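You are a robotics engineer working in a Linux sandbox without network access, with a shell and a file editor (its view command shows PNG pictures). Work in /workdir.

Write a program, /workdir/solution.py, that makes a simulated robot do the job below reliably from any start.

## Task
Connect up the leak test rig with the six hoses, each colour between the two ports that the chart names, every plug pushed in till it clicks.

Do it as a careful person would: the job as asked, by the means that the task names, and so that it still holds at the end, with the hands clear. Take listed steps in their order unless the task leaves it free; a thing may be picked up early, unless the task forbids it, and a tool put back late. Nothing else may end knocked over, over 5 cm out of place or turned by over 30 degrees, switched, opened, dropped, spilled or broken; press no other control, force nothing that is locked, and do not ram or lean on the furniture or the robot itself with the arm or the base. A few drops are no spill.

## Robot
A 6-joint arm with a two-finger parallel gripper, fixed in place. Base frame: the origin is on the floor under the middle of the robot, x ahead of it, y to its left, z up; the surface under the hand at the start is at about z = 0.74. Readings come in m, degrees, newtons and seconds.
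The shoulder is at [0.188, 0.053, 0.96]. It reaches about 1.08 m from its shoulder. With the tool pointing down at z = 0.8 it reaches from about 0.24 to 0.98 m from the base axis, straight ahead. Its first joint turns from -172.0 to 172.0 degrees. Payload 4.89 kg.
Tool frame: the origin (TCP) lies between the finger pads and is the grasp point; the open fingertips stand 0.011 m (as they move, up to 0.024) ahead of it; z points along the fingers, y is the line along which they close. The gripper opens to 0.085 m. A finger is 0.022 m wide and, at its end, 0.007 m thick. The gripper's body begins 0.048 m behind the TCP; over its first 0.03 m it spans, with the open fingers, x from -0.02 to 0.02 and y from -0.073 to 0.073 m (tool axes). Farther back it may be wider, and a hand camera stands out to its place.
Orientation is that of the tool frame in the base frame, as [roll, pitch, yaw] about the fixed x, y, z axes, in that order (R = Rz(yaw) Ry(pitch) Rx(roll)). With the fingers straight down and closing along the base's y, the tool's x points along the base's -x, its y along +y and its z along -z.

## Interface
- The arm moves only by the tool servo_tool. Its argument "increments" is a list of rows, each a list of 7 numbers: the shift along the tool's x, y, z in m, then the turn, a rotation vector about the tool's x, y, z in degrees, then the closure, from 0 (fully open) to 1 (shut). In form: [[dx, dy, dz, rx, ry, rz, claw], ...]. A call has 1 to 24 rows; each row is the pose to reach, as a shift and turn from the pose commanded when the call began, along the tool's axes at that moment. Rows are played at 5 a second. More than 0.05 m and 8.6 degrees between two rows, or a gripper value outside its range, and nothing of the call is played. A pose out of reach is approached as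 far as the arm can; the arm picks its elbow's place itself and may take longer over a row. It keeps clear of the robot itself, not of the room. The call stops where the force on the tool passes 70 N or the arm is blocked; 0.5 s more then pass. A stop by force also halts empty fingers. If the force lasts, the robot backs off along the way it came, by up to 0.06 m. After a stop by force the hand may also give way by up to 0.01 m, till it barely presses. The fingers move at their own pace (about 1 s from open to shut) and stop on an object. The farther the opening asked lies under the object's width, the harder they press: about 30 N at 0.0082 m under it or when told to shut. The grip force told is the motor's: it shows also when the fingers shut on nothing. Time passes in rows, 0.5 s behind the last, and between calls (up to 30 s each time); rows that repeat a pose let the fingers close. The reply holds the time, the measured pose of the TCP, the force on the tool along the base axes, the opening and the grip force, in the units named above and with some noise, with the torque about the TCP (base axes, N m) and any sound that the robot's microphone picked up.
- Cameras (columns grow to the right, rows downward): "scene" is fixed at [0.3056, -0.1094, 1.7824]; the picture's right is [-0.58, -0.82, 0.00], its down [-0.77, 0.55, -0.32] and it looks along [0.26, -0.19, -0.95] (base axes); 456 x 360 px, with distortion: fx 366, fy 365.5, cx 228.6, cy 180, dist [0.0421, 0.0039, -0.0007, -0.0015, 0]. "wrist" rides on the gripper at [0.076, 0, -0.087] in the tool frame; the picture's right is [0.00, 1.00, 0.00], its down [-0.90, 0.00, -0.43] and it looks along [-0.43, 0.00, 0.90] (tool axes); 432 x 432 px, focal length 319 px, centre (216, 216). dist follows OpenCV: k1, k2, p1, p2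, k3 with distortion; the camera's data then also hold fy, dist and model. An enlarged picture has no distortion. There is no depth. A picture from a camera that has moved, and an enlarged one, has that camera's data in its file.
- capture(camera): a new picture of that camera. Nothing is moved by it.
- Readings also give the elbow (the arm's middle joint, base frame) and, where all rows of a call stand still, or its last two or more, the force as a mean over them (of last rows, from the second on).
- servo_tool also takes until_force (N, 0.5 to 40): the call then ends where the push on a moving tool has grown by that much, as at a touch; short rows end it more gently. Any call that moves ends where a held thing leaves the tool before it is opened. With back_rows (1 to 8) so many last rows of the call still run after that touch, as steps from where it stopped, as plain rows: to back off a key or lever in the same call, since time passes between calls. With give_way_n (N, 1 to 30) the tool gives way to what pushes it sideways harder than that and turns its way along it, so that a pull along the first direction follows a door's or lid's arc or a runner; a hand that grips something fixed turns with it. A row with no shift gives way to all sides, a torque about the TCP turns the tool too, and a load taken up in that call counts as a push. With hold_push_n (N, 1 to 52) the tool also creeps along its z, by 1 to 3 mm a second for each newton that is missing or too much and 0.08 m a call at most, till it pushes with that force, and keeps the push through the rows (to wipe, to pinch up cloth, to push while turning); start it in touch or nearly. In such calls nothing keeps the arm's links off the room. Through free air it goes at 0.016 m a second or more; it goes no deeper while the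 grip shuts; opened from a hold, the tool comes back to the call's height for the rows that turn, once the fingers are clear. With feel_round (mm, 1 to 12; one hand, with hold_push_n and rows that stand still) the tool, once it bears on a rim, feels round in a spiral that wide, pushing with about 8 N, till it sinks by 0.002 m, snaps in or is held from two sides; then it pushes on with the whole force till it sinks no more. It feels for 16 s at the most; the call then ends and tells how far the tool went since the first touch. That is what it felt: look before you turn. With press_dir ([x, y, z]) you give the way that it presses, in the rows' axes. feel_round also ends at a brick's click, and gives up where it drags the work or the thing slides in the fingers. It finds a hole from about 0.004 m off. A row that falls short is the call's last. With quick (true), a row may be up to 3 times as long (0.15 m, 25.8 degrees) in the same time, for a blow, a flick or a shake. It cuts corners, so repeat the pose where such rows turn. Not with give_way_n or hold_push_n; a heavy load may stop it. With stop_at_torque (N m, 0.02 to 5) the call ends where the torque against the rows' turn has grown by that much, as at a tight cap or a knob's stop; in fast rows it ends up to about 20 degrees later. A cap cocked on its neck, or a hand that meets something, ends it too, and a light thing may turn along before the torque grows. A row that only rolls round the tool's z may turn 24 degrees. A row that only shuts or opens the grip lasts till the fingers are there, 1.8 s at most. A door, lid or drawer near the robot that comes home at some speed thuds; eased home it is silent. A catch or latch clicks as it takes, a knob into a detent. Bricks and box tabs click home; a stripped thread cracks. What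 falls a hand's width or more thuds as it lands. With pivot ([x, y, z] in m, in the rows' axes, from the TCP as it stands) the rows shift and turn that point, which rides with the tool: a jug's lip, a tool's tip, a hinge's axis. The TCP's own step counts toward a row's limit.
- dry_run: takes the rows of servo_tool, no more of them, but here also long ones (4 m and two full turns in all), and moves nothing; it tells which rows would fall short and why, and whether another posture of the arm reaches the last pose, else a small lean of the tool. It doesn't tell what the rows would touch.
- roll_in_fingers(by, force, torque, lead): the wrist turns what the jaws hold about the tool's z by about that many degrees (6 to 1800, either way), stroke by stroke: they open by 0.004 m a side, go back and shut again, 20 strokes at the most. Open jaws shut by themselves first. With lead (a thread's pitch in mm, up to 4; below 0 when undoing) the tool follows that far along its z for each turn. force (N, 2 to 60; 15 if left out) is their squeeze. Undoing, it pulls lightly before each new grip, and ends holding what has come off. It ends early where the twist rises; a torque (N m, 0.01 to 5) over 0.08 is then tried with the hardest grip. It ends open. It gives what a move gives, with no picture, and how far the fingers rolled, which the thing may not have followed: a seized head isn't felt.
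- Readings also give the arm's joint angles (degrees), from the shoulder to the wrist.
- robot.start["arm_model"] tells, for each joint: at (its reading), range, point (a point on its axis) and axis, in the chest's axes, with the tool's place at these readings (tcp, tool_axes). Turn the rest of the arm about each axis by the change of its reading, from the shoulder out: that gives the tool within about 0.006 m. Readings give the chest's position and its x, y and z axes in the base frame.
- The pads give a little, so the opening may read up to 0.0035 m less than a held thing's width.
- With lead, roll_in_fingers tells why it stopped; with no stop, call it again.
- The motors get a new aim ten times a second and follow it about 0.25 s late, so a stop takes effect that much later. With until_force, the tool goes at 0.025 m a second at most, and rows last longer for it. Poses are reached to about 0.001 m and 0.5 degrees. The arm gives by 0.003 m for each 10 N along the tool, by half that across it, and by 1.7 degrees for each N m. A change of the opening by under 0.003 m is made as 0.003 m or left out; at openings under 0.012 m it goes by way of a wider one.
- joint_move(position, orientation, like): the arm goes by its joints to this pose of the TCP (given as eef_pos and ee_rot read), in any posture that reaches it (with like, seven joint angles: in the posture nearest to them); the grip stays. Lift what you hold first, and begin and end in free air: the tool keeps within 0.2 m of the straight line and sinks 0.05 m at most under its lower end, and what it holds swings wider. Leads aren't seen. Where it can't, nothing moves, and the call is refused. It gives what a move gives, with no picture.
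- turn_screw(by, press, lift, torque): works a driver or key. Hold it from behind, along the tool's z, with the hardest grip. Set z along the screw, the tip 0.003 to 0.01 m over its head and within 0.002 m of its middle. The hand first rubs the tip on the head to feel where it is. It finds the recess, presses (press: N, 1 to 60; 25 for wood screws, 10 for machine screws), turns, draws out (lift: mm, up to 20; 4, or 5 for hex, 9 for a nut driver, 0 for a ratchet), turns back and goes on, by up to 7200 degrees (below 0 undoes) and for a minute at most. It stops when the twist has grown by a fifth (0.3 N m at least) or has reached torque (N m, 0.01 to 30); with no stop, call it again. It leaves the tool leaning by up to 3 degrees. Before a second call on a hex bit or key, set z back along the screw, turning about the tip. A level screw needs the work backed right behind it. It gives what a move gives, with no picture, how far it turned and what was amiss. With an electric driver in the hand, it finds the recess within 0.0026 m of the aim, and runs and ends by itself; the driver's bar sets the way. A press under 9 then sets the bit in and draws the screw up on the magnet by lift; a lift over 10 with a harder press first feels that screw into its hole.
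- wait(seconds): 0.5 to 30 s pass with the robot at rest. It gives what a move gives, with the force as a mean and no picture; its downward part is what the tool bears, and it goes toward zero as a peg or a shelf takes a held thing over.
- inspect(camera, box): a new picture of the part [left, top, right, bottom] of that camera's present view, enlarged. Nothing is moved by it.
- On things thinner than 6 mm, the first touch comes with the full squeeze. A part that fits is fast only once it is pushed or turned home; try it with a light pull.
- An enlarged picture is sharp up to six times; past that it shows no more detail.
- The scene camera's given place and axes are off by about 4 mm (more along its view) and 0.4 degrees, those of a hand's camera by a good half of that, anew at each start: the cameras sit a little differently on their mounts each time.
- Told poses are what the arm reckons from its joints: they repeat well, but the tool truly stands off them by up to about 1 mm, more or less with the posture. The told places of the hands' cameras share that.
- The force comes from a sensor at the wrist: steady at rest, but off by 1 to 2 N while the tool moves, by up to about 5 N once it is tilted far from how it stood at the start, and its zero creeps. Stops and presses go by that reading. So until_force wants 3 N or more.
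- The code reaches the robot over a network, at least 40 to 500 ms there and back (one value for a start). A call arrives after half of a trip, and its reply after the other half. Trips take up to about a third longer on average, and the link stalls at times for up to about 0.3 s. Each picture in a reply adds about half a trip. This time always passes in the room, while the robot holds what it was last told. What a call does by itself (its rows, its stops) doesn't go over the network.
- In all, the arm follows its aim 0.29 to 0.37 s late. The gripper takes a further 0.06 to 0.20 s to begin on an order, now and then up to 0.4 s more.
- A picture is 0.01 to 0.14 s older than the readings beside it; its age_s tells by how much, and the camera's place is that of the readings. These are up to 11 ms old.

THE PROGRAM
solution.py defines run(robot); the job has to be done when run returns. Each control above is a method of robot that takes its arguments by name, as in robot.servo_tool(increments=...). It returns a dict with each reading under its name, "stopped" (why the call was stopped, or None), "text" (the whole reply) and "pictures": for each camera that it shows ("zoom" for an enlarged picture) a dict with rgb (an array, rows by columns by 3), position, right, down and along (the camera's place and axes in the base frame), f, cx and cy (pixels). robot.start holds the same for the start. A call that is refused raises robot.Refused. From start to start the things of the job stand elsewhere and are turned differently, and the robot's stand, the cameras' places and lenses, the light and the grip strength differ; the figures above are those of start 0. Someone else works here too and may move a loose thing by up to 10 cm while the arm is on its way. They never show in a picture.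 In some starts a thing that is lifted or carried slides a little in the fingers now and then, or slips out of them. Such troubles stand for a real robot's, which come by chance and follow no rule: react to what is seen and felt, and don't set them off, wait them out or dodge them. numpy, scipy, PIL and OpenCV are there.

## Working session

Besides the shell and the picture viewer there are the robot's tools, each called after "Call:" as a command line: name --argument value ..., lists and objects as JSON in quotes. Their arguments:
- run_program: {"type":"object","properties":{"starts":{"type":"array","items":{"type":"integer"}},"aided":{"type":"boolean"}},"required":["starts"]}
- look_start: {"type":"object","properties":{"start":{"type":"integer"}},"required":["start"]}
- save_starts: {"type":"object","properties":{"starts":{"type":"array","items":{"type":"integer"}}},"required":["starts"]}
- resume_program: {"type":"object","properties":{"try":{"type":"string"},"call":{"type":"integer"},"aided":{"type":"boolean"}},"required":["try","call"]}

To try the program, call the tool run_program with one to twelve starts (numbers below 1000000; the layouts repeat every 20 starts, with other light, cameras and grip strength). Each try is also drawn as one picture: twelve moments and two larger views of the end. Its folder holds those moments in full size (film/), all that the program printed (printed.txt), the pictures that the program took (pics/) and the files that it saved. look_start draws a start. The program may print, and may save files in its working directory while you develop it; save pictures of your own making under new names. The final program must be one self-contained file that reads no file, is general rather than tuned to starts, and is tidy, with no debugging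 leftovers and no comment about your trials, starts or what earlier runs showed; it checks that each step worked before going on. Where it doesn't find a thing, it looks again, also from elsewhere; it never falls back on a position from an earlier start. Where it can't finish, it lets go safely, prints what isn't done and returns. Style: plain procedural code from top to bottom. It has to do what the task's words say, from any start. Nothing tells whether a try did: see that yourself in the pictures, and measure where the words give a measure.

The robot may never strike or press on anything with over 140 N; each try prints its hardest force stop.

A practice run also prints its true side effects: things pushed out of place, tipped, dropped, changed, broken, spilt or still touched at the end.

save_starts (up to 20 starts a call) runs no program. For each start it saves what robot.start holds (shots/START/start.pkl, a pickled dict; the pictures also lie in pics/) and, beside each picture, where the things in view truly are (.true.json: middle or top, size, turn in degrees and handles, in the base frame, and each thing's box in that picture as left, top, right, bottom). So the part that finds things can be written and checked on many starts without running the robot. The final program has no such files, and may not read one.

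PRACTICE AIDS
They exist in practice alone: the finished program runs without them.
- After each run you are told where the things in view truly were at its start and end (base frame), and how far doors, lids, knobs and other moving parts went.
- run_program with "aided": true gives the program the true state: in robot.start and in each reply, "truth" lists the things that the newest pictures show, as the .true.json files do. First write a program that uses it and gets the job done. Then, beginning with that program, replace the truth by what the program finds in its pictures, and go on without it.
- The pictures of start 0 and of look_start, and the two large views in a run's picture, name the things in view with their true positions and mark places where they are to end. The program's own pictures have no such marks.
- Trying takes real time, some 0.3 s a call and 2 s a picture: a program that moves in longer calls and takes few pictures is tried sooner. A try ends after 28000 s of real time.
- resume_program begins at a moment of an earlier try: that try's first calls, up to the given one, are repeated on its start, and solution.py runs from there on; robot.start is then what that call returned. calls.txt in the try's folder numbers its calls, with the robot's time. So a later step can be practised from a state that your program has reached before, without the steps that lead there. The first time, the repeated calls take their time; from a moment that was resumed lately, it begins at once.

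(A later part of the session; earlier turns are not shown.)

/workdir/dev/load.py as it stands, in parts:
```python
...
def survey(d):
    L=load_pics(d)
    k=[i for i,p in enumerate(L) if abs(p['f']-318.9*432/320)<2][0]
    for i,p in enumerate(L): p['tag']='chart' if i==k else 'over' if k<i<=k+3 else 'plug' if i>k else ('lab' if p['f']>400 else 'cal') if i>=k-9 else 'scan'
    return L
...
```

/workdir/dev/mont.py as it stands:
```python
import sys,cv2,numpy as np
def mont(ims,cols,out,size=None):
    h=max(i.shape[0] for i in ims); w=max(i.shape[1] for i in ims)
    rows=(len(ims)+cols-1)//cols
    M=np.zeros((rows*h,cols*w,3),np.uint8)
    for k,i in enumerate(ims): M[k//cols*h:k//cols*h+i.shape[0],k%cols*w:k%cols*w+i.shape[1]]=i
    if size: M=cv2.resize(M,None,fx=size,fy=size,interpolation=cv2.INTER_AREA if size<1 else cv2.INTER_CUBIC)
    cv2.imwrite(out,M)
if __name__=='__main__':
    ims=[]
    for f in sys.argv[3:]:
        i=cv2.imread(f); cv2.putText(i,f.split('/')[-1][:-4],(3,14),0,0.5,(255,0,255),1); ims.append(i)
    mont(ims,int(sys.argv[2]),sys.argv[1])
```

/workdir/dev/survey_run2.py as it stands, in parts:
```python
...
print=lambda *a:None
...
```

```bash
cd /workdir; ls; ls dev runs; cat dev/p_core.py; cat dev/p_ring0.py
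```

```text
dev
pics
runs
shots
solution.py
start0
dev:
base.py
col.py
g.py
g2.py
load.py
m1.py
mont.py
p_core.py
p_ring0.py
p_see.py
show.py
survey_run.py
survey_run2.py
t1.py
t2.py
t3.py

runs:
002_start1
003_start0
004_start0
005_start0
006_start8
007_start10
007_start13
007_start7
008_start8
009_start0
009_start1
009_start10
009_start13
009_start14
009_start15
009_start2
009_start3
009_start4
009_start5
009_start6
009_start8
010_start1
010_start10
010_start14
010_start15
010_start18
010_start3
import numpy as np
import cv2
from scipy.optimize import least_squares, linear_sum_assignment, minimize
from scipy.spatial.transform import Rotation

UP = np.array([0.0, 0.0, 1.0])
TABLE_Z = 0.74
PORT_HEIGHT = 0.04
RING_RADIUS = 0.008
CAMERA_AT = np.array([0.076, 0.0, -0.087])


def unit(v):
    return np.asarray(v, float) / np.linalg.norm(v)


def heading(yaw):
    return np.array([np.cos(np.radians(yaw)), np.sin(np.radians(yaw)), 0.0])


def yaw_of(v):
    return float(np.degrees(np.arctan2(v[1], v[0])))


def wrap(angle):
    return (angle + 180.0) % 360.0 - 180.0


def tool_axes(yaw, lean=0.0):
    """Fingers down and leaning toward the heading yaw, with the camera behind them."""
    return Rotation.from_euler("ZY", [yaw, -lean], degrees=True).as_matrix() @ np.diag([-1.0, 1.0, -1.0])


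def pose(S):
    reply = S["reply"]
    return np.array(reply["eef_pos"]), Rotation.from_euler("xyz", reply["ee_rot"], degrees=True).as_matrix()


def move(S, *targets, step=0.04, turn=8.0, claw=None, rest=1, **options):
    """Go through the targets, each a (position, axes) pair, in straight lines."""
    if claw is not None:
        S["claw"] = claw
    p0, R0 = pose(S)
    path, p, R = [], p0, R0
    for q, Q in targets:
        Q = R if Q is None else Q
        rv = Rotation.from_matrix(R.T @ Q).as_rotvec()
        n = max(1, int(np.ceil(max(np.linalg.norm(q - p) / step, np.degrees(np.linalg.norm(rv)) / turn))))
        path += [(p + (q - p) * k / n, R @ Rotation.from_rotvec(rv * k / n).as_matrix()) for k in range(1, n + 1)]
        p, R = np.array(q, float), Q
    path += [path[-1]] * rest
    for first in range(0, len(path), 18):
        part = path[first:first + 18]
        rows = [[*(R0.T @ (q - p0)), *Rotation.from_matrix(R0.T @ Q).as_rotvec(degrees=True), S["claw"]]
                for q, Q in part]
        S["reply"] = S["robot"].servo_tool(increments=np.array(rows).tolist(), **options)
        if S["reply"]["stopped"]:
            return False
        p0, R0 = part[-1]
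    return True


def look(S, box=None):
    """A wrist picture, or an enlarged part of it, with the camera's pose as told and as calibrated."""
    robot = S["robot"]
    if box is None:
        pic = dict(robot.capture(camera="wrist")["pictures"]["wrist"])
    else:
        pic = dict(robot.inspect(camera="wrist", box=[int(round(b)) for b in box])["pictures"]["zoom"])
    u, _, vt = np.linalg.svd(np.column_stack([pic["right"], pic["down"], pic["along"]]))
    pic["told"] = (np.array(pic["position"], float), u @ vt)
    pic["tool"] = pose(S)
    return calibrated(pic, S["mount"])


def calibrated(pic, mount):
    position, axes = pic["told"]
    return dict(pic, at=position + axes @ mount[:3], axes=axes @ Rotation.from_rotvec(mount[3:]).as_matrix())


def project(pic, points):
    local = (np.asarray(points) - pic["at"]) @ pic["axes"]
    return local[..., :2] / np.maximum(local[..., 2:], 1e-3) * pic["f"] + [pic["cx"] - 0.5, pic["cy"] - 0.5]


def on_plane(pic, pixels, point, normal=UP):
    pixels = np.asarray(pixels, float)
    xy = (pixels - [pic["cx"] - 0.5, pic["cy"] - 0.5]) / pic["f"]
    rays = np.concatenate([xy, np.ones_like(xy[..., :1])], -1) @ pic["axes"].T
    return pic["at"] + rays * (((point - pic["at"]) @ normal) / (rays @ normal))[..., None]


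def aim(target, yaw, slant, distance, lean):
    """The tool pose that puts the camera at this distance from the target, slant degrees off the vertical."""
    R = tool_axes(yaw, lean)
    sight = heading(yaw) * np.sin(np.radians(slant)) - UP * np.cos(np.radians(slant))
    return target - sight * distance - R @ CAMERA_AT, R

def find_rings(pic):
    """Pixel centres and widths of the brass rings with a hole in them."""
    hsv = cv2.cvtColor(pic["rgb"].astype(np.float32) / 255, cv2.COLOR_RGB2HSV)
    found = []
    for level in (0.42, 0.5, 0.35, 0.58):
        mask = (hsv[..., 0] > 22) & (hsv[..., 0] < 56) & (hsv[..., 1] > level) & (hsv[..., 2] > 0.08)
        outlines, tree = cv2.findContours(mask.astype(np.uint8), cv2.RETR_CCOMP, cv2.CHAIN_APPROX_NONE)
        for k, outline in enumerate(outlines):
            if tree[0, k, 3] >= 0 or tree[0, k, 2] < 0 or len(outline) < 24:
                continue
            centre, (minor, major), _ = cv2.fitEllipse(outline)
            hole = max((o for o, t in zip(outlines, tree[0]) if t[3] == k), key=cv2.contourArea)
            area = np.pi / 4 * minor * major
            if (minor > 0.4 * major and 0.9 < cv2.contourArea(outline) / area < 1.1
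                    and 0.12 < cv2.contourArea(hole) / area < 0.6
                    and np.linalg.norm(hole[:, 0].mean(0) - centre) < 0.12 * major
                    and all(np.linalg.norm(np.subtract(centre, c)) > 0.5 * major for c, _ in found)):
                found.append((np.array(centre), major + 1))
    return found


def ring_places(pic):
    places = []
    for centre, width in find_rings(pic):
        point = on_plane(pic, centre, UP * (TABLE_Z + PORT_HEIGHT))
        depth = (point - pic["at"]) @ pic["axes"][:, 2]
        if depth > 0 and 0.75 < width * depth / pic["f"] / (2 * RING_RADIUS) < 1.3:
            places.append((point, centre))
    return places


def fit_row(points):
    """The largest set of points on one line, with its middle and the heading that faces it."""
    best = points[:0]
    for i, a in enumerate(points):
        for b in points[:i]:
            if np.linalg.norm(a - b) > 0.03:
                near = points[np.abs((points - a) @ np.cross(UP, unit(a - b))) < 0.007]
                best = near if len(near) > len(best) else best
    if len(best) < 3:
        return None
    middle = best.mean(0)
    normal = np.cross(UP, np.linalg.svd(best - middle)[2][0])
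    return best, middle, yaw_of(normal * np.sign(normal @ middle))
```

```bash
cd /workdir; cat dev/p_see.py; cat dev/t1.py; cat dev/t3.py; cat dev/load.py; cat dev/survey_run2.py
```

```text
COLOURS = ["red", "orange", "yellow", "green", "blue", "black"]
HUES = {"red": (-25, 12), "orange": (12, 33), "yellow": (44, 66), "green": (95, 175), "blue": (205, 240),
        "brass": (33, 44)}
KINDS = COLOURS + ["brass", "steel", "table", "unseen"]
BRASS, STEEL, TABLE, UNSEEN = range(6, 10)

# The plug from its hose to its tip, about the middle of its body: (from, to, radius there, radius here).
HOSE = (-0.031, -0.0205, 0.003, 0.003)
FERRULE = (-0.0205, -0.0105, 0.0040, 0.0056)
BODY = (-0.0105, 0.0105, 0.008, 0.008)
NUT = (0.0105, 0.0165, 0.0078, 0.0078)
NIPPLE = (0.0165, 0.0305, 0.003, 0.003)
PARTS = [HOSE, FERRULE, BODY, NUT, NIPPLE]
LYING_Z = TABLE_Z + 0.007


def hue_kinds(rgb):
    """For white-balanced pixels: the kind that their hue tells, or TABLE where they are pale."""
    hue, strength, _ = np.moveaxis(cv2.cvtColor(rgb.astype(np.float32), cv2.COLOR_RGB2HSV), -1, 0)
    hue = np.where(hue > 300, hue - 360, hue)
    kinds = np.full(hue.shape, TABLE, np.uint8)
    for name, (low, high) in HUES.items():
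        kinds[(hue >= low) & (hue < high) & (strength > (0.43 if 20 < high < 70 else 0.3))] = KINDS.index(name)
    return kinds


def disc(radius):
    return cv2.getStructuringElement(cv2.MORPH_ELLIPSE, (2 * int(round(radius)) + 1,) * 2)


def pixel_kinds(S, pic):
    """What each pixel shows: one of the hose colours, brass, steel or the bare table."""
    rgb = cv2.GaussianBlur(pic["rgb"].astype(np.float32), (0, 0), 0.6) / S["white"].astype(np.float32) + 0.002
    kinds = hue_kinds(rgb)
    logs = np.log(rgb)
    shade, tint = logs.mean(2), logs[..., 2] - logs[..., 0]
    scale = pic["f"] / np.linalg.norm(on_plane(pic, [216, 216], UP * TABLE_Z) - pic["at"])
    pale = kinds == TABLE
    grey = pale & (tint > -0.12)
    grey &= ~cv2.morphologyEx((grey & (shade > np.median(shade) - 0.3)).astype(np.uint8), cv2.MORPH_OPEN,
                              np.ones((int(0.02 * scale) | 1,) * 2, np.uint8)).astype(bool)
    plain = pale & ~grey
    for _ in range(2):
        small = cv2.resize(np.dstack([shade * plain, plain]).astype(np.float32), (54, 54), interpolation=cv2.INTER_AREA)
        small = cv2.GaussianBlur(small, (0, 0), 0.02 * scale / 8) + 1e-4 * small.mean((0, 1)) + 1e-9
        lighter = shade - cv2.resize(small[..., 0] / small[..., 1], shade.shape[::-1])
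        plain = pale & ~grey & (lighter > -0.3)
    kinds[grey] = STEEL
    dull = pale | (kinds == KINDS.index("blue")) & (tint < 0.45)
    kinds[dull & (lighter < -0.4) & (tint > -0.12 + 0.5 * (lighter + 0.5).clip(-0.6, 0))] = KINDS.index("black")
    return kinds


def part_weights(colour):
    """For each part of a plug of this colour, how much each kind of pixel speaks for it."""
    own, black, blue = KINDS.index(colour), KINDS.index("black"), KINDS.index("blue")
    weights = np.full((len(PARTS), len(KINDS)), -0.3, np.float32)
    hose, ferrule, body, nut, nipple = weights
    weights[:, TABLE], weights[:, own], weights[:, UNSEEN] = -1.0, -1.0, 0.0
    hose[own] = body[own] = ferrule[STEEL] = nut[BRASS] = nipple[STEEL] = 1.0
    hose[BRASS] = body[BRASS] = -0.7
    hose[STEEL] = body[STEEL] = -0.2 if own == black else -1.0
    nipple[[black, blue]] = 0.3
    nut[[KINDS.index("orange"), KINDS.index("yellow")]] = 0.4
    nut[TABLE] = -0.6
    return weights


def evidence(kinds, colour):
    return cv2.GaussianBlur(part_weights(colour).T[kinds], (0, 0), 1.0)


def plug_axis(plug):
    return heading(plug["yaw"]) * np.cos(np.radians(plug["pitch"])) + UP * np.sin(np.radians(plug["pitch"]))


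def plug_picture(pic, plug):
    """Each pixel of the plug numbered by its part, from 1."""
    axis, side = plug_axis(plug), heading(plug["yaw"] + 90)
    drawn = np.zeros(pic["rgb"].shape[:2], np.uint8)
    eye = (pic["at"] - plug["at"]) @ axis
    for k in sorted(range(len(PARTS)), key=lambda k: -abs(eye - (PARTS[k][0] + PARTS[k][1]) / 2)):
        start, end, wide, narrow = PARTS[k]
        angles = np.radians(np.arange(0, 360, 60 if PARTS[k] in (BODY, NUT) else 20) + plug["roll"])
        rim = np.outer(np.cos(angles), side) + np.outer(np.sin(angles), np.cross(axis, side))
        pixels = project(pic, plug["at"] + np.vstack([axis * start + rim * wide, axis * end + rim * narrow]))
        cv2.fillConvexPoly(drawn, cv2.convexHull((pixels.clip(-3000, 3000) * 16).astype(np.int32)), k + 1, shift=4)
    return drawn


def plug_support(views, plug):
    """The summed evidence under the drawn plug, and the number of pixels that it covers."""
    total, count = 0.0, 1
    for pic, weights in views:
        drawn = plug_picture(pic, plug)
        x, y, w, h = cv2.boundingRect(drawn)
        v, u = np.nonzero(drawn[y:y + h, x:x + w])
        total += weights[v + y, u + x, drawn[v + y, u + x] - 1].sum()
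        count += len(u)
    return total, count


def fit_plug(views, plug, shifts, angles, penalty=lambda plug: 0.0, steps=(4, 2, 1, 0.5, 0.25)):
    """Nudge a plug by the shifts (1 mm each) and in the named angles until it covers its pixels best."""
    nudges = [("at", 0.001 * shift) for shift in shifts] + [(name, 8.0 if name == "roll" else 2.0) for name in angles]
    area = plug_support(views, plug)[1]
    best = plug_support(views, plug)[0] / area - penalty(plug)
    for step in steps:
        for _ in range(12):
            before = best
            for name, change in nudges:
                for sign in (step, -step):
                    trial = dict(plug, **{name: plug[name] + sign * change})
                    score = plug_support(views, trial)[0] / area - penalty(trial)
                    if score > best:
                        best, plug = score, trial
                        break
            if best < before + 1e-4:
                break
    total, count = plug_support(views, plug)
    return dict(plug, score=total / count)


def rig_point(S, along, out, z):
    """The point that far right of the first port and that far in front of the panel."""
    along, out = np.asarray(along, float)[..., None], np.asarray(out, float)[..., None]
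    return S["ports"][0] * [1, 1, 0] + along * heading(S["yaw"] - 90) - out * heading(S["yaw"]) + UP * z


def rig_place(S, points):
    offset = np.asarray(points) - S["ports"][0]
    return offset @ heading(S["yaw"] - 90), -offset @ heading(S["yaw"])


def table_kinds(S, pic):
    """The pixel kinds with the rig blanked out."""
    kinds = pixel_kinds(S, pic)
    length = rig_place(S, S["ports"][-1])[0]
    corners = [rig_point(S, along, out, z) for along in (-0.045, length + 0.045)
               for out, z in ((0.008, TABLE_Z), (0.008, TABLE_Z + 0.007), (0.0, TABLE_Z + 0.15), (-0.2, TABLE_Z))]
    hull = cv2.convexHull(project(pic, np.array(corners)).clip(-20000, 20000).astype(np.int32))
    cv2.fillConvexPoly(kinds, hull, UNSEEN)
    return kinds


def from_above(S, pic, kinds, z, along, out):
    """The kinds on a level grid in the rig's frame."""
    pixels = project(pic, rig_point(S, *np.meshgrid(along, out), z)).astype(np.float32)
    return cv2.remap(kinds, pixels[..., 0], pixels[..., 1], cv2.INTER_NEAREST, borderValue=UNSEEN)


def spot_plugs(S, pic, kinds, colour):
    """Plugs of one colour on or near the table, by matching a flat pattern and then the solid shape."""
    own = KINDS.index(colour)
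    v, u = np.nonzero(cv2.erode((kinds == own).astype(np.uint8), disc(1)))
    if len(u) < 30:
        return []
    along, out = (np.arange(max(x.min(), -0.5) - 0.045, min(x.max(), 1.1) + 0.045, 0.0015)
                  for x in rig_place(S, on_plane(pic, np.column_stack([u, v]), UP * LYING_Z)))
    if not len(along) or not len(out):
        return []
    flat = from_above(S, pic, kinds, LYING_Z + 0.003, along, out)
    layers = part_weights(colour)[:, flat]
    x, y = np.meshgrid(*[np.arange(-22, 23) * 0.0015] * 2)
    turns, scores = np.arange(-180, 180, 15), []
    for turn in np.radians(turns):
        ahead, aside = -x * np.sin(turn) - y * np.cos(turn), x * np.cos(turn) - y * np.sin(turn)
        patterns = [((ahead >= a) & (ahead < b) & (np.abs(aside) < (r + q) / 2)).astype(np.float32) for a, b, r, q in PARTS]
        scores.append(sum(cv2.filter2D(layer, -1, pattern, borderType=cv2.BORDER_CONSTANT)
                          for layer, pattern in zip(layers, patterns)) / np.sum(patterns))
    best, which = np.max(scores, 0), np.argmax(scores, 0)
    views, found = [(pic, evidence(kinds, colour))], []
    for _ in range(4):
        row, col = np.unravel_index(best.argmax(), best.shape)
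        if best[row, col] < 0.15:
            break
        cv2.circle(best, (int(col), int(row)), 8, -1.0, -1)
        plug = {"colour": colour, "at": rig_point(S, along[col], out[row], LYING_Z),
                "yaw": S["yaw"] + turns[which[row, col]], "pitch": 0.0, "roll": 0.0}
        found.append(fit_plug(views, plug, [heading(plug["yaw"]), heading(plug["yaw"] + 90)], ["yaw"], steps=(2, 1)))
    return found
from load import *
exec(open('/workdir/dev/p_core.py').read()); exec(open('/workdir/dev/p_ring0.py').read())
np.set_printoptions(precision=4,suppress=True,linewidth=200)
for d in RUNS:
    L=survey(d)
    ch=[p for p in L if p['tag']=='chart'][0]['rgb'].reshape(-1,3).astype(float)
    v=ch.sum(1); w=np.median(ch[(v>np.percentile(v,80))&(v<np.percentile(v,97))],0)
    o=[p for p in L if p['tag']=='over'][1]['rgb'][40:220,100:330].reshape(-1,3); m=np.median(o,0)
    C=[p for p in L if p['tag'] in('cal','scan','lab')]
    obs=[(p,q,c) for p in C for q,c in ring_places(p)]
    P=np.array([q for _,q,_ in obs]); pts,mid,yaw=fit_row(P)
    keep=np.abs((P-mid)@heading(yaw))<0.012; obs=[o for o,k in zip(obs,keep) if k]; P=P[keep]
    s=(P-mid)@heading(yaw-90); order=np.argsort(s); idx=np.empty(len(s),int); idx[order]=np.r_[0,np.cumsum(np.diff(s[order])>0.015)]
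    s0=np.array([s[idx==k].mean() for k in range(idx.max()+1)])
    def ports(x): return mid+heading(yaw)*x[6]+UP*x[7]+np.outer(s0+x[9:],heading(yaw-90+x[8]))
    def res(x):
        Q=ports(x); r=[(project(calibrated(p,x[:6]),Q[k])-c)*319/p['f']/0.3 for (p,_,c),k in zip(obs,idx)]
        return np.r_[np.ravel(r),x[:3]/0.003,x[3:6]/0.005]
    f=least_squares(res,np.zeros(9+len(s0)),loss='soft_l1',x_scale=np.r_[[.001]*8,.1,[.001]*len(s0)]); x=f.x; Q=ports(x)
    print(d,'w',w,'mat/w',(m/w/(m/w)[1]).round(2),len(obs),'rms %.2f'%(0.3*np.sqrt(np.mean(f.fun**2))),'mount',(x[:3]*1e3).round(1),np.degrees(x[3:6]).round(2),'z %.4f face %.4f yaw %.2f len %.4f'%(Q[0,2],Q[0]@heading(round(yaw/45)*45),yaw+x[8],np.linalg.norm(Q[0]-Q[-1])),len(Q))
    pickle.dump(dict(mount=x[:6],ports=Q,yaw=yaw+x[8],white=w),open(f'/workdir/runs/{d}/cal.pkl','wb'))
print(np.linalg.norm(Q-Q[0],axis=1))
from load import *
import time
for f in ('core','ring0','see'): exec(open(f'/workdir/dev/p_{f}.py').read())
good=[];bad=[];t0=time.time()
for d in RUNS:
    L=survey(d); S=pickle.load(open(f'/workdir/runs/{d}/cal.pkl','rb')); T=truth(d); seen=set(); blk=[]
    for p in [p for p in L if p['tag']=='over']:
        p=calibrated(p,S['mount']); k=table_kinds(S,p); k[250:]=UNSEEN
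        for c in COLOURS:
            for q in spot_plugs(S,p,k,c):
                if c=='black': blk.append('%.2f(%.2f,%.2f,%d)'%(q['score'],*q['at'][:2],q['yaw'])); continue
                e=[(np.linalg.norm(q['at']+0.005*plug_axis(q)-t['centre']),i) for i,t in enumerate(T) if t['name'].startswith(c)]
                e,i=min(e); dy=(q['yaw']-T[i]['yaw']-90+90)%180-90
                if e<0.008 and abs(wrap(q['yaw']-S['yaw']))<90: good.append((q['score'],e,dy)); seen.add(i)
                else: bad.append((round(q['score'],2),d,c,round(e,3)))
    print(d,'missed',[T[i]['name'] for i in range(len(T)) if i not in seen],' '.join(blk))
g=np.array(good); print(np.percentile(g,[0,5,50,95,100],axis=0).round(4)); print(sorted(bad)[::-1][:12],time.time()-t0)
import glob,json,pickle,sys,numpy as np,cv2
sys.path.insert(0,'/workdir/dev')
from mont import mont
def load_pics(d):
    L=[]
    for f in sorted(glob.glob(f'/workdir/runs/{d}/pics/*.png')):
        if '000_' in f or 'scene' in f: continue
        p=json.load(open(f[:-3]+'json')); p['rgb']=cv2.imread(f)[...,::-1].copy(); p['file']=f
        u,_,vt=np.linalg.svd(np.column_stack([p['right'],p['down'],p['along']])); p['told']=(np.array(p['position']),u@vt); p['at'],p['axes']=p['told']; L.append(p)
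    return L
def survey(d):
    L=load_pics(d)
    k=[i for i,p in enumerate(L) if abs(p['f']-318.9*432/320)<2][0]
    for i,p in enumerate(L): p['tag']='chart' if i==k else 'over' if k<i<=k+3 else 'plug' if i>k else ('lab' if p['f']>400 else 'cal') if i>=k-9 else 'scan'
    return L
RUNS=['009_start%d'%i for i in (0,2,4,5,6,8,13)]+['010_start%d'%i for i in (1,3,10,14,15,18)]
def truth(d):
    return [t for t in json.load(open('/workdir/shots/%d/pics/000_scene.true.json'%(int(d.split('start')[1])%20)))['things'] if 'plug' in t['name']]
import numpy as np
import cv2
from scipy.optimize import least_squares, linear_sum_assignment, minimize
from scipy.spatial.transform import Rotation

UP = np.array([0.0, 0.0, 1.0])
TABLE_Z = 0.74
PORT_HEIGHT = 0.04
RING_RADIUS = 0.008
CAMERA_AT = np.array([0.076, 0.0, -0.087])


def unit(v):
    return np.asarray(v, float) / np.linalg.norm(v)


def heading(yaw):
    return np.array([np.cos(np.radians(yaw)), np.sin(np.radians(yaw)), 0.0])


def yaw_of(v):
    return float(np.degrees(np.arctan2(v[1], v[0])))


def wrap(angle):
    return (angle + 180.0) % 360.0 - 180.0


def tool_axes(yaw, lean=0.0):
    """Fingers down and leaning toward the heading yaw, with the camera behind them."""
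    return Rotation.from_euler("ZY", [yaw, -lean], degrees=True).as_matrix() @ np.diag([-1.0, 1.0, -1.0])


def pose(S):
    reply = S["reply"]
    return np.array(reply["eef_pos"]), Rotation.from_euler("xyz", reply["ee_rot"], degrees=True).as_matrix()


def move(S, *targets, step=0.04, turn=8.0, claw=None, rest=1, **options):
    """Go through the targets, each a (position, axes) pair, in straight lines."""
    if claw is not None:
        S["claw"] = claw
    p0, R0 = pose(S)
    path, p, R = [], p0, R0
    for q, Q in targets:
        Q = R if Q is None else Q
        rv = Rotation.from_matrix(R.T @ Q).as_rotvec()
        n = max(1, int(np.ceil(max(np.linalg.norm(q - p) / step, np.degrees(np.linalg.norm(rv)) / turn))))
        path += [(p + (q - p) * k / n, R @ Rotation.from_rotvec(rv * k / n).as_matrix()) for k in range(1, n + 1)]
        p, R = np.array(q, float), Q
    path += [path[-1]] * rest
    for first in range(0, len(path), 18):
        part = path[first:first + 18]
        rows = [[*(R0.T @ (q - p0)), *Rotation.from_matrix(R0.T @ Q).as_rotvec(degrees=True), S["claw"]]
                for q, Q in part]
        S["reply"] = S["robot"].servo_tool(increments=np.array(rows).tolist(), **options)
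        if S["reply"]["stopped"]:
            return False
        p0, R0 = part[-1]
    return True


def look(S, box=None):
    """A wrist picture, or an enlarged part of it, with the camera's pose as told and as calibrated."""
    robot = S["robot"]
    if box is None:
        r=robot.capture(camera="wrist"); TR[0]=r.get("truth",[]); pic = dict(r["pictures"]["wrist"])
    else:
        pic = dict(robot.inspect(camera="wrist", box=[int(round(b)) for b in box])["pictures"]["zoom"])
    u, _, vt = np.linalg.svd(np.column_stack([pic["right"], pic["down"], pic["along"]]))
    pic["told"] = (np.array(pic["position"], float), u @ vt)
    pic["tool"] = pose(S)
    return calibrated(pic, S["mount"])


def calibrated(pic, mount):
    position, axes = pic["told"]
    return dict(pic, at=position + axes @ mount[:3], axes=axes @ Rotation.from_rotvec(mount[3:]).as_matrix())


def project(pic, points):
    local = (np.asarray(points) - pic["at"]) @ pic["axes"]
    return local[..., :2] / np.maximum(local[..., 2:], 1e-3) * pic["f"] + [pic["cx"] - 0.5, pic["cy"] - 0.5]


def on_plane(pic, pixels, point, normal=UP):
    pixels = np.asarray(pixels, float)
    xy = (pixels - [pic["cx"] - 0.5, pic["cy"] - 0.5]) / pic["f"]
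    rays = np.concatenate([xy, np.ones_like(xy[..., :1])], -1) @ pic["axes"].T
    return pic["at"] + rays * (((point - pic["at"]) @ normal) / (rays @ normal))[..., None]


def aim(target, yaw, slant, distance, lean):
    """The tool pose that puts the camera at this distance from the target, slant degrees off the vertical."""
    R = tool_axes(yaw, lean)
    sight = heading(yaw) * np.sin(np.radians(slant)) - UP * np.cos(np.radians(slant))
    return target - sight * distance - R @ CAMERA_AT, R

def find_rings(pic):
    """Pixel centres and widths of the brass rings with a hole in them."""
    hsv = cv2.cvtColor(pic["rgb"].astype(np.float32) / 255, cv2.COLOR_RGB2HSV)
    found = []
    for level in (0.42, 0.5, 0.35, 0.58):
        mask = (hsv[..., 0] > 22) & (hsv[..., 0] < 56) & (hsv[..., 1] > level) & (hsv[..., 2] > 0.08)
        outlines, tree = cv2.findContours(mask.astype(np.uint8), cv2.RETR_CCOMP, cv2.CHAIN_APPROX_NONE)
        for k, outline in enumerate(outlines):
            if tree[0, k, 3] >= 0 or tree[0, k, 2] < 0 or len(outline) < 24:
                continue
            centre, (minor, major), _ = cv2.fitEllipse(outline)
            hole = max((o for o, t in zip(outlines, tree[0]) if t[3] == k), key=cv2.contourArea)
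            area = np.pi / 4 * minor * major
            if (minor > 0.4 * major and 0.9 < cv2.contourArea(outline) / area < 1.1
                    and 0.12 < cv2.contourArea(hole) / area < 0.6
                    and np.linalg.norm(hole[:, 0].mean(0) - centre) < 0.12 * major
                    and all(np.linalg.norm(np.subtract(centre, c)) > 0.5 * major for c, _ in found)):
                found.append((np.array(centre), major + 1))
    return found


def ring_places(pic):
    places = []
    for centre, width in find_rings(pic):
        point = on_plane(pic, centre, UP * (TABLE_Z + PORT_HEIGHT))
        depth = (point - pic["at"]) @ pic["axes"][:, 2]
        if depth > 0 and 0.75 < width * depth / pic["f"] / (2 * RING_RADIUS) < 1.3:
            places.append((point, centre))
    return places


def fit_row(points):
    """The largest set of points on one line, with its middle and the heading that faces it."""
    best = points[:0]
    for i, a in enumerate(points):
        for b in points[:i]:
            if np.linalg.norm(a - b) > 0.03:
                near = points[np.abs((points - a) @ np.cross(UP, unit(a - b))) < 0.007]
                best = near if len(near) > len(best) else best
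    if len(best) < 3:
        return None
    middle = best.mean(0)
    normal = np.cross(UP, np.linalg.svd(best - middle)[2][0])
    return best, middle, yaw_of(normal * np.sign(normal @ middle))

import pickle
TR=[[]]
print=lambda *a:None
def run(robot):
    S={"robot":robot,"reply":robot.start,"claw":0.0,"mount":np.zeros(6)}
    log=[]
    def snap(tag,box=None):
        p=look(S,box); p['tag']=tag; log.append(p); return p
    az0=yaw_of(pose(S)[0]); row=None
    for d in (0,-30,30,-60,60,-90,90):
        az=float(np.clip(az0*0.6+d,-100,100))
        move(S,(heading(az)*0.5+UP*1.0,tool_axes(az,25)))
        p=snap('sweep',[108,130,324,346])
        pts=np.array([q for q,_ in ring_places(p)])
        row=fit_row(pts); print(az,len(pts),row and row[1:])
        if row: break
    if not row: pickle.dump(log,open('out.pkl','wb')); return
    pts,mid,yaw=row
    for it in range(6):
        left=heading(yaw+90); s=(pts-mid)@left
        for e in ([s.max()] if it%2==0 else [s.min()]):
            move(S,aim(mid+left*(e+0.05*np.sign(e)),yaw,50,0.3,30)); p=snap('scan')
            new=[q for q,_ in ring_places(p)]
            pts=np.array(list(pts)+[q for q in new if np.linalg.norm(pts-q,axis=1).min()>0.02])
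            pts,mid,yaw=fit_row(pts); print(len(new),len(pts),mid,yaw)
        if len(pts)==12: break
    left=heading(yaw+90); pts=pts[np.argsort(-(pts-mid)@left)]; print(((pts[0]-pts)@left).round(3))
    for k,dy,sl,le in ((1,-20,40,15),(3,0,55,35),(5.5,25,35,10),(8,0,55,35),(10,-15,45,20)):
        t=pts[0]+(pts[-1]-pts[0])*k/11
        move(S,aim(t,yaw+dy,sl,0.27,le)); snap('cal')
        if dy==0: snap('lab',[0,90,216,306]); snap('lab',[216,90,432,306])
    move(S,aim(mid+heading(yaw)*0.19+UP*0.2,yaw,72,0.52,57)); snap('chart',[56,10,376,330])
    T={}
    for e in (0.22,0,-0.22):
        move(S,aim(mid-heading(yaw)*0.12+left*e-UP*0.04,yaw,15,0.42,0)); snap('over')
        for t in TR[0]+robot.start['truth']:
            if 'plug' in t['name']: T[tuple(t['centre'])]=t
    T=list(T.values()); log[0]['all']=T
    def crowd(t): return min(np.linalg.norm(np.subtract(t['centre'],u['centre'])) for u in T if u is not t)-20*(t['centre'][2]-0.747)-0.015*('black' in t['name'])
    T=sorted(T,key=crowd); pick=[]
    for t in T:
        if t['name'] not in [u['name'] for u in pick] and np.linalg.norm(t['centre'][:2])<0.95: pick.append(t)
    S['claw']=0.65
    for t in pick[:3]:
        c=np.array(t['centre']); h=yaw+(t['yaw']+90-yaw+90)%180-90
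        for side in (0.08,-0.08,0):
            if side:
                p,R=aim(c,h,20,0.25,18); p=p+heading(h+90)*side
            else:
                R=tool_axes(h,18); p=c-0.005*heading(h)-R[:,2]*0.02+UP*0.075
            move(S,(p,R)); p,R=pose(S)
            cam=dict(at=p+R@CAMERA_AT,axes=R@np.array([[0,1,0],[-.9018,0,-.432],[-.432,0,.9018]]).T,f=319,cx=216,cy=216)
            u,v=project(cam,c); w=319*0.05/np.linalg.norm(c-cam['at']); u=np.clip(u,w,432-w); v=np.clip(v,w,432-w)
            q=snap('plug',[u-w,v-w,u+w,v+w]); q['true']=t
    pickle.dump(log,open('out.pkl','wb'))
```

View /workdir/start0/pics/000_scene.png

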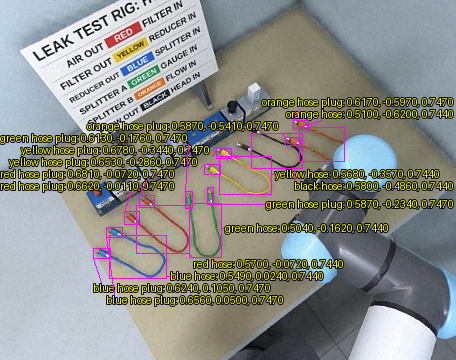

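```bash
cd /workdir; cat dev/show.py dev/mont.py; python3 - <<'E'
import json
t=json.load(open('shots/0/pics/000_scene.true.json'))
for x in t['things']: print({k:x[k] for k in x if k!='box'})
E
cd dev; python3 - <<'E'
from load import *
ims=[]
for d in ['009_start0','009_start8','010_start14','010_start15']:
    ims+=[p['rgb'][::-1,::-1] for p in survey(d) if p['tag']=='over']
rows=[np.hstack(ims[i*3:i*3+3]) for i in range(4)]
cv2.imwrite('/workdir/pics/a.png',np.vstack(rows)[...,::-1])
E
```

```text
import sys,pickle,cv2
sys.path.insert(0,'/workdir/dev')
from mont import mont
ims=[]
for d in sys.argv[3].split(','):
  for k,p in enumerate(pickle.load(open(f'/workdir/runs/{d}/out.pkl','rb'))):
    if len(sys.argv)>4 and p['tag'] not in sys.argv[4].split(','): continue
    i=p['rgb'][...,::-1].copy(); cv2.putText(i,f"{d[4:]} {k} {p['tag']}",(3,14),0,0.5,(255,0,255),1); ims.append(i)
mont(ims,int(sys.argv[1]),'/workdir/pics/a.png',float(sys.argv[2]))
import sys,cv2,numpy as np
def mont(ims,cols,out,size=None):
    h=max(i.shape[0] for i in ims); w=max(i.shape[1] for i in ims)
    rows=(len(ims)+cols-1)//cols
    M=np.zeros((rows*h,cols*w,3),np.uint8)
    for k,i in enumerate(ims): M[k//cols*h:k//cols*h+i.shape[0],k%cols*w:k%cols*w+i.shape[1]]=i
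    if size: M=cv2.resize(M,None,fx=size,fy=size,interpolation=cv2.INTER_AREA if size<1 else cv2.INTER_CUBIC)
    cv2.imwrite(out,M)
if __name__=='__main__':
    ims=[]
    for f in sys.argv[3:]:
        i=cv2.imread(f); cv2.putText(i,f.split('/')[-1][:-4],(3,14),0,0.5,(255,0,255),1); ims.append(i)
    mont(ims,int(sys.argv[2]),sys.argv[1])
{'name': 'red hose', 'centre': [0.57, -0.072, 0.744], 'corners': [[0.501, -0.073, 0.743], [0.52, -0.112, 0.743], [0.657, -0.08, 0.747], [0.639, -0.018, 0.747]], 'top_z': 0.747}
{'name': 'red hose plug', 'centre': [0.662, -0.011, 0.747], 'size': [0.016, 0.014, 0.051], 'yaw': -73.0, 'tilt': 90, 'foot_top_z': [0.74, 0.754]}
{'name': 'red hose plug', 'centre': [0.681, -0.072, 0.747], 'size': [0.016, 0.014, 0.051], 'yaw': -73.0, 'tilt': 90, 'foot_top_z': [0.74, 0.754]}
{'name': 'yellow hose', 'centre': [0.568, -0.357, 0.744], 'corners': [[0.504, -0.374, 0.743], [0.522, -0.404, 0.743], [0.656, -0.354, 0.747], [0.63, -0.295, 0.747]], 'top_z': 0.747}
{'name': 'yellow hose plug', 'centre': [0.653, -0.286, 0.747], 'size': [0.016, 0.014, 0.051], 'yaw': -67.0, 'tilt': 90, 'foot_top_z': [0.74, 0.754]}
{'name': 'yellow hose plug', 'centre': [0.678, -0.344, 0.747], 'size': [0.016, 0.014, 0.051], 'yaw': -67.0, 'tilt': 90, 'foot_top_z': [0.74, 0.754]}
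{'name': 'blue hose', 'centre': [0.549, 0.024, 0.744], 'corners': [[0.487, 0.02, 0.743], [0.508, -0.027, 0.743], [0.635, 0.037, 0.747], [0.602, 0.092, 0.747]], 'top_z': 0.747}
{'name': 'blue hose plug', 'centre': [0.624, 0.105, 0.747], 'size': [0.016, 0.014, 0.051], 'yaw': -60.0, 'tilt': 90, 'foot_top_z': [0.74, 0.754]}
{'name': 'blue hose plug', 'centre': [0.656, 0.05, 0.747], 'size': [0.016, 0.014, 0.051], 'yaw': -60.0, 'tilt': 90, 'foot_top_z': [0.74, 0.754]}
{'name': 'green hose', 'centre': [0.504, -0.162, 0.744], 'corners': [[0.441, -0.158, 0.743], [0.565, -0.224, 0.747], [0.591, -0.166, 0.747], [0.459, -0.118, 0.743]], 'top_z': 0.747}
{'name': 'green hose plug', 'centre': [0.613, -0.176, 0.747], 'size': [0.016, 0.014, 0.051], 'yaw': -114.0, 'tilt': 90, 'foot_top_z': [0.74, 0.754]}
{'name': 'green hose plug', 'centre': [0.587, -0.234, 0.747], 'size': [0.016, 0.014, 0.051], 'yaw': -114.0, 'tilt': 90, 'foot_top_z': [0.74, 0.754]}
{'name': 'orange hose', 'centre': [0.51, -0.62, 0.744], 'corners': [[0.447, -0.642, 0.743], [0.468, -0.671, 0.743], [0.596, -0.609, 0.747], [0.565, -0.553, 0.747]], 'top_z': 0.747}
{'name': 'orange hose plug', 'centre': [0.587, -0.541, 0.747], 'size': [0.016, 0.014, 0.051], 'yaw': -61.0, 'tilt': 90, 'foot_top_z': [0.74, 0.754]}
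{'name': 'orange hose plug', 'centre': [0.617, -0.597, 0.747], 'size': [0.016, 0.014, 0.051], 'yaw': -61.0, 'tilt': 90, 'foot_top_z': [0.74, 0.754]}
{'name': 'black hose', 'centre': [0.58, -0.486, 0.744], 'corners': [[0.518, -0.495, 0.743], [0.539, -0.534, 0.743], [0.666, -0.475, 0.747], [0.635, -0.419, 0.747]], 'top_z': 0.747}
```

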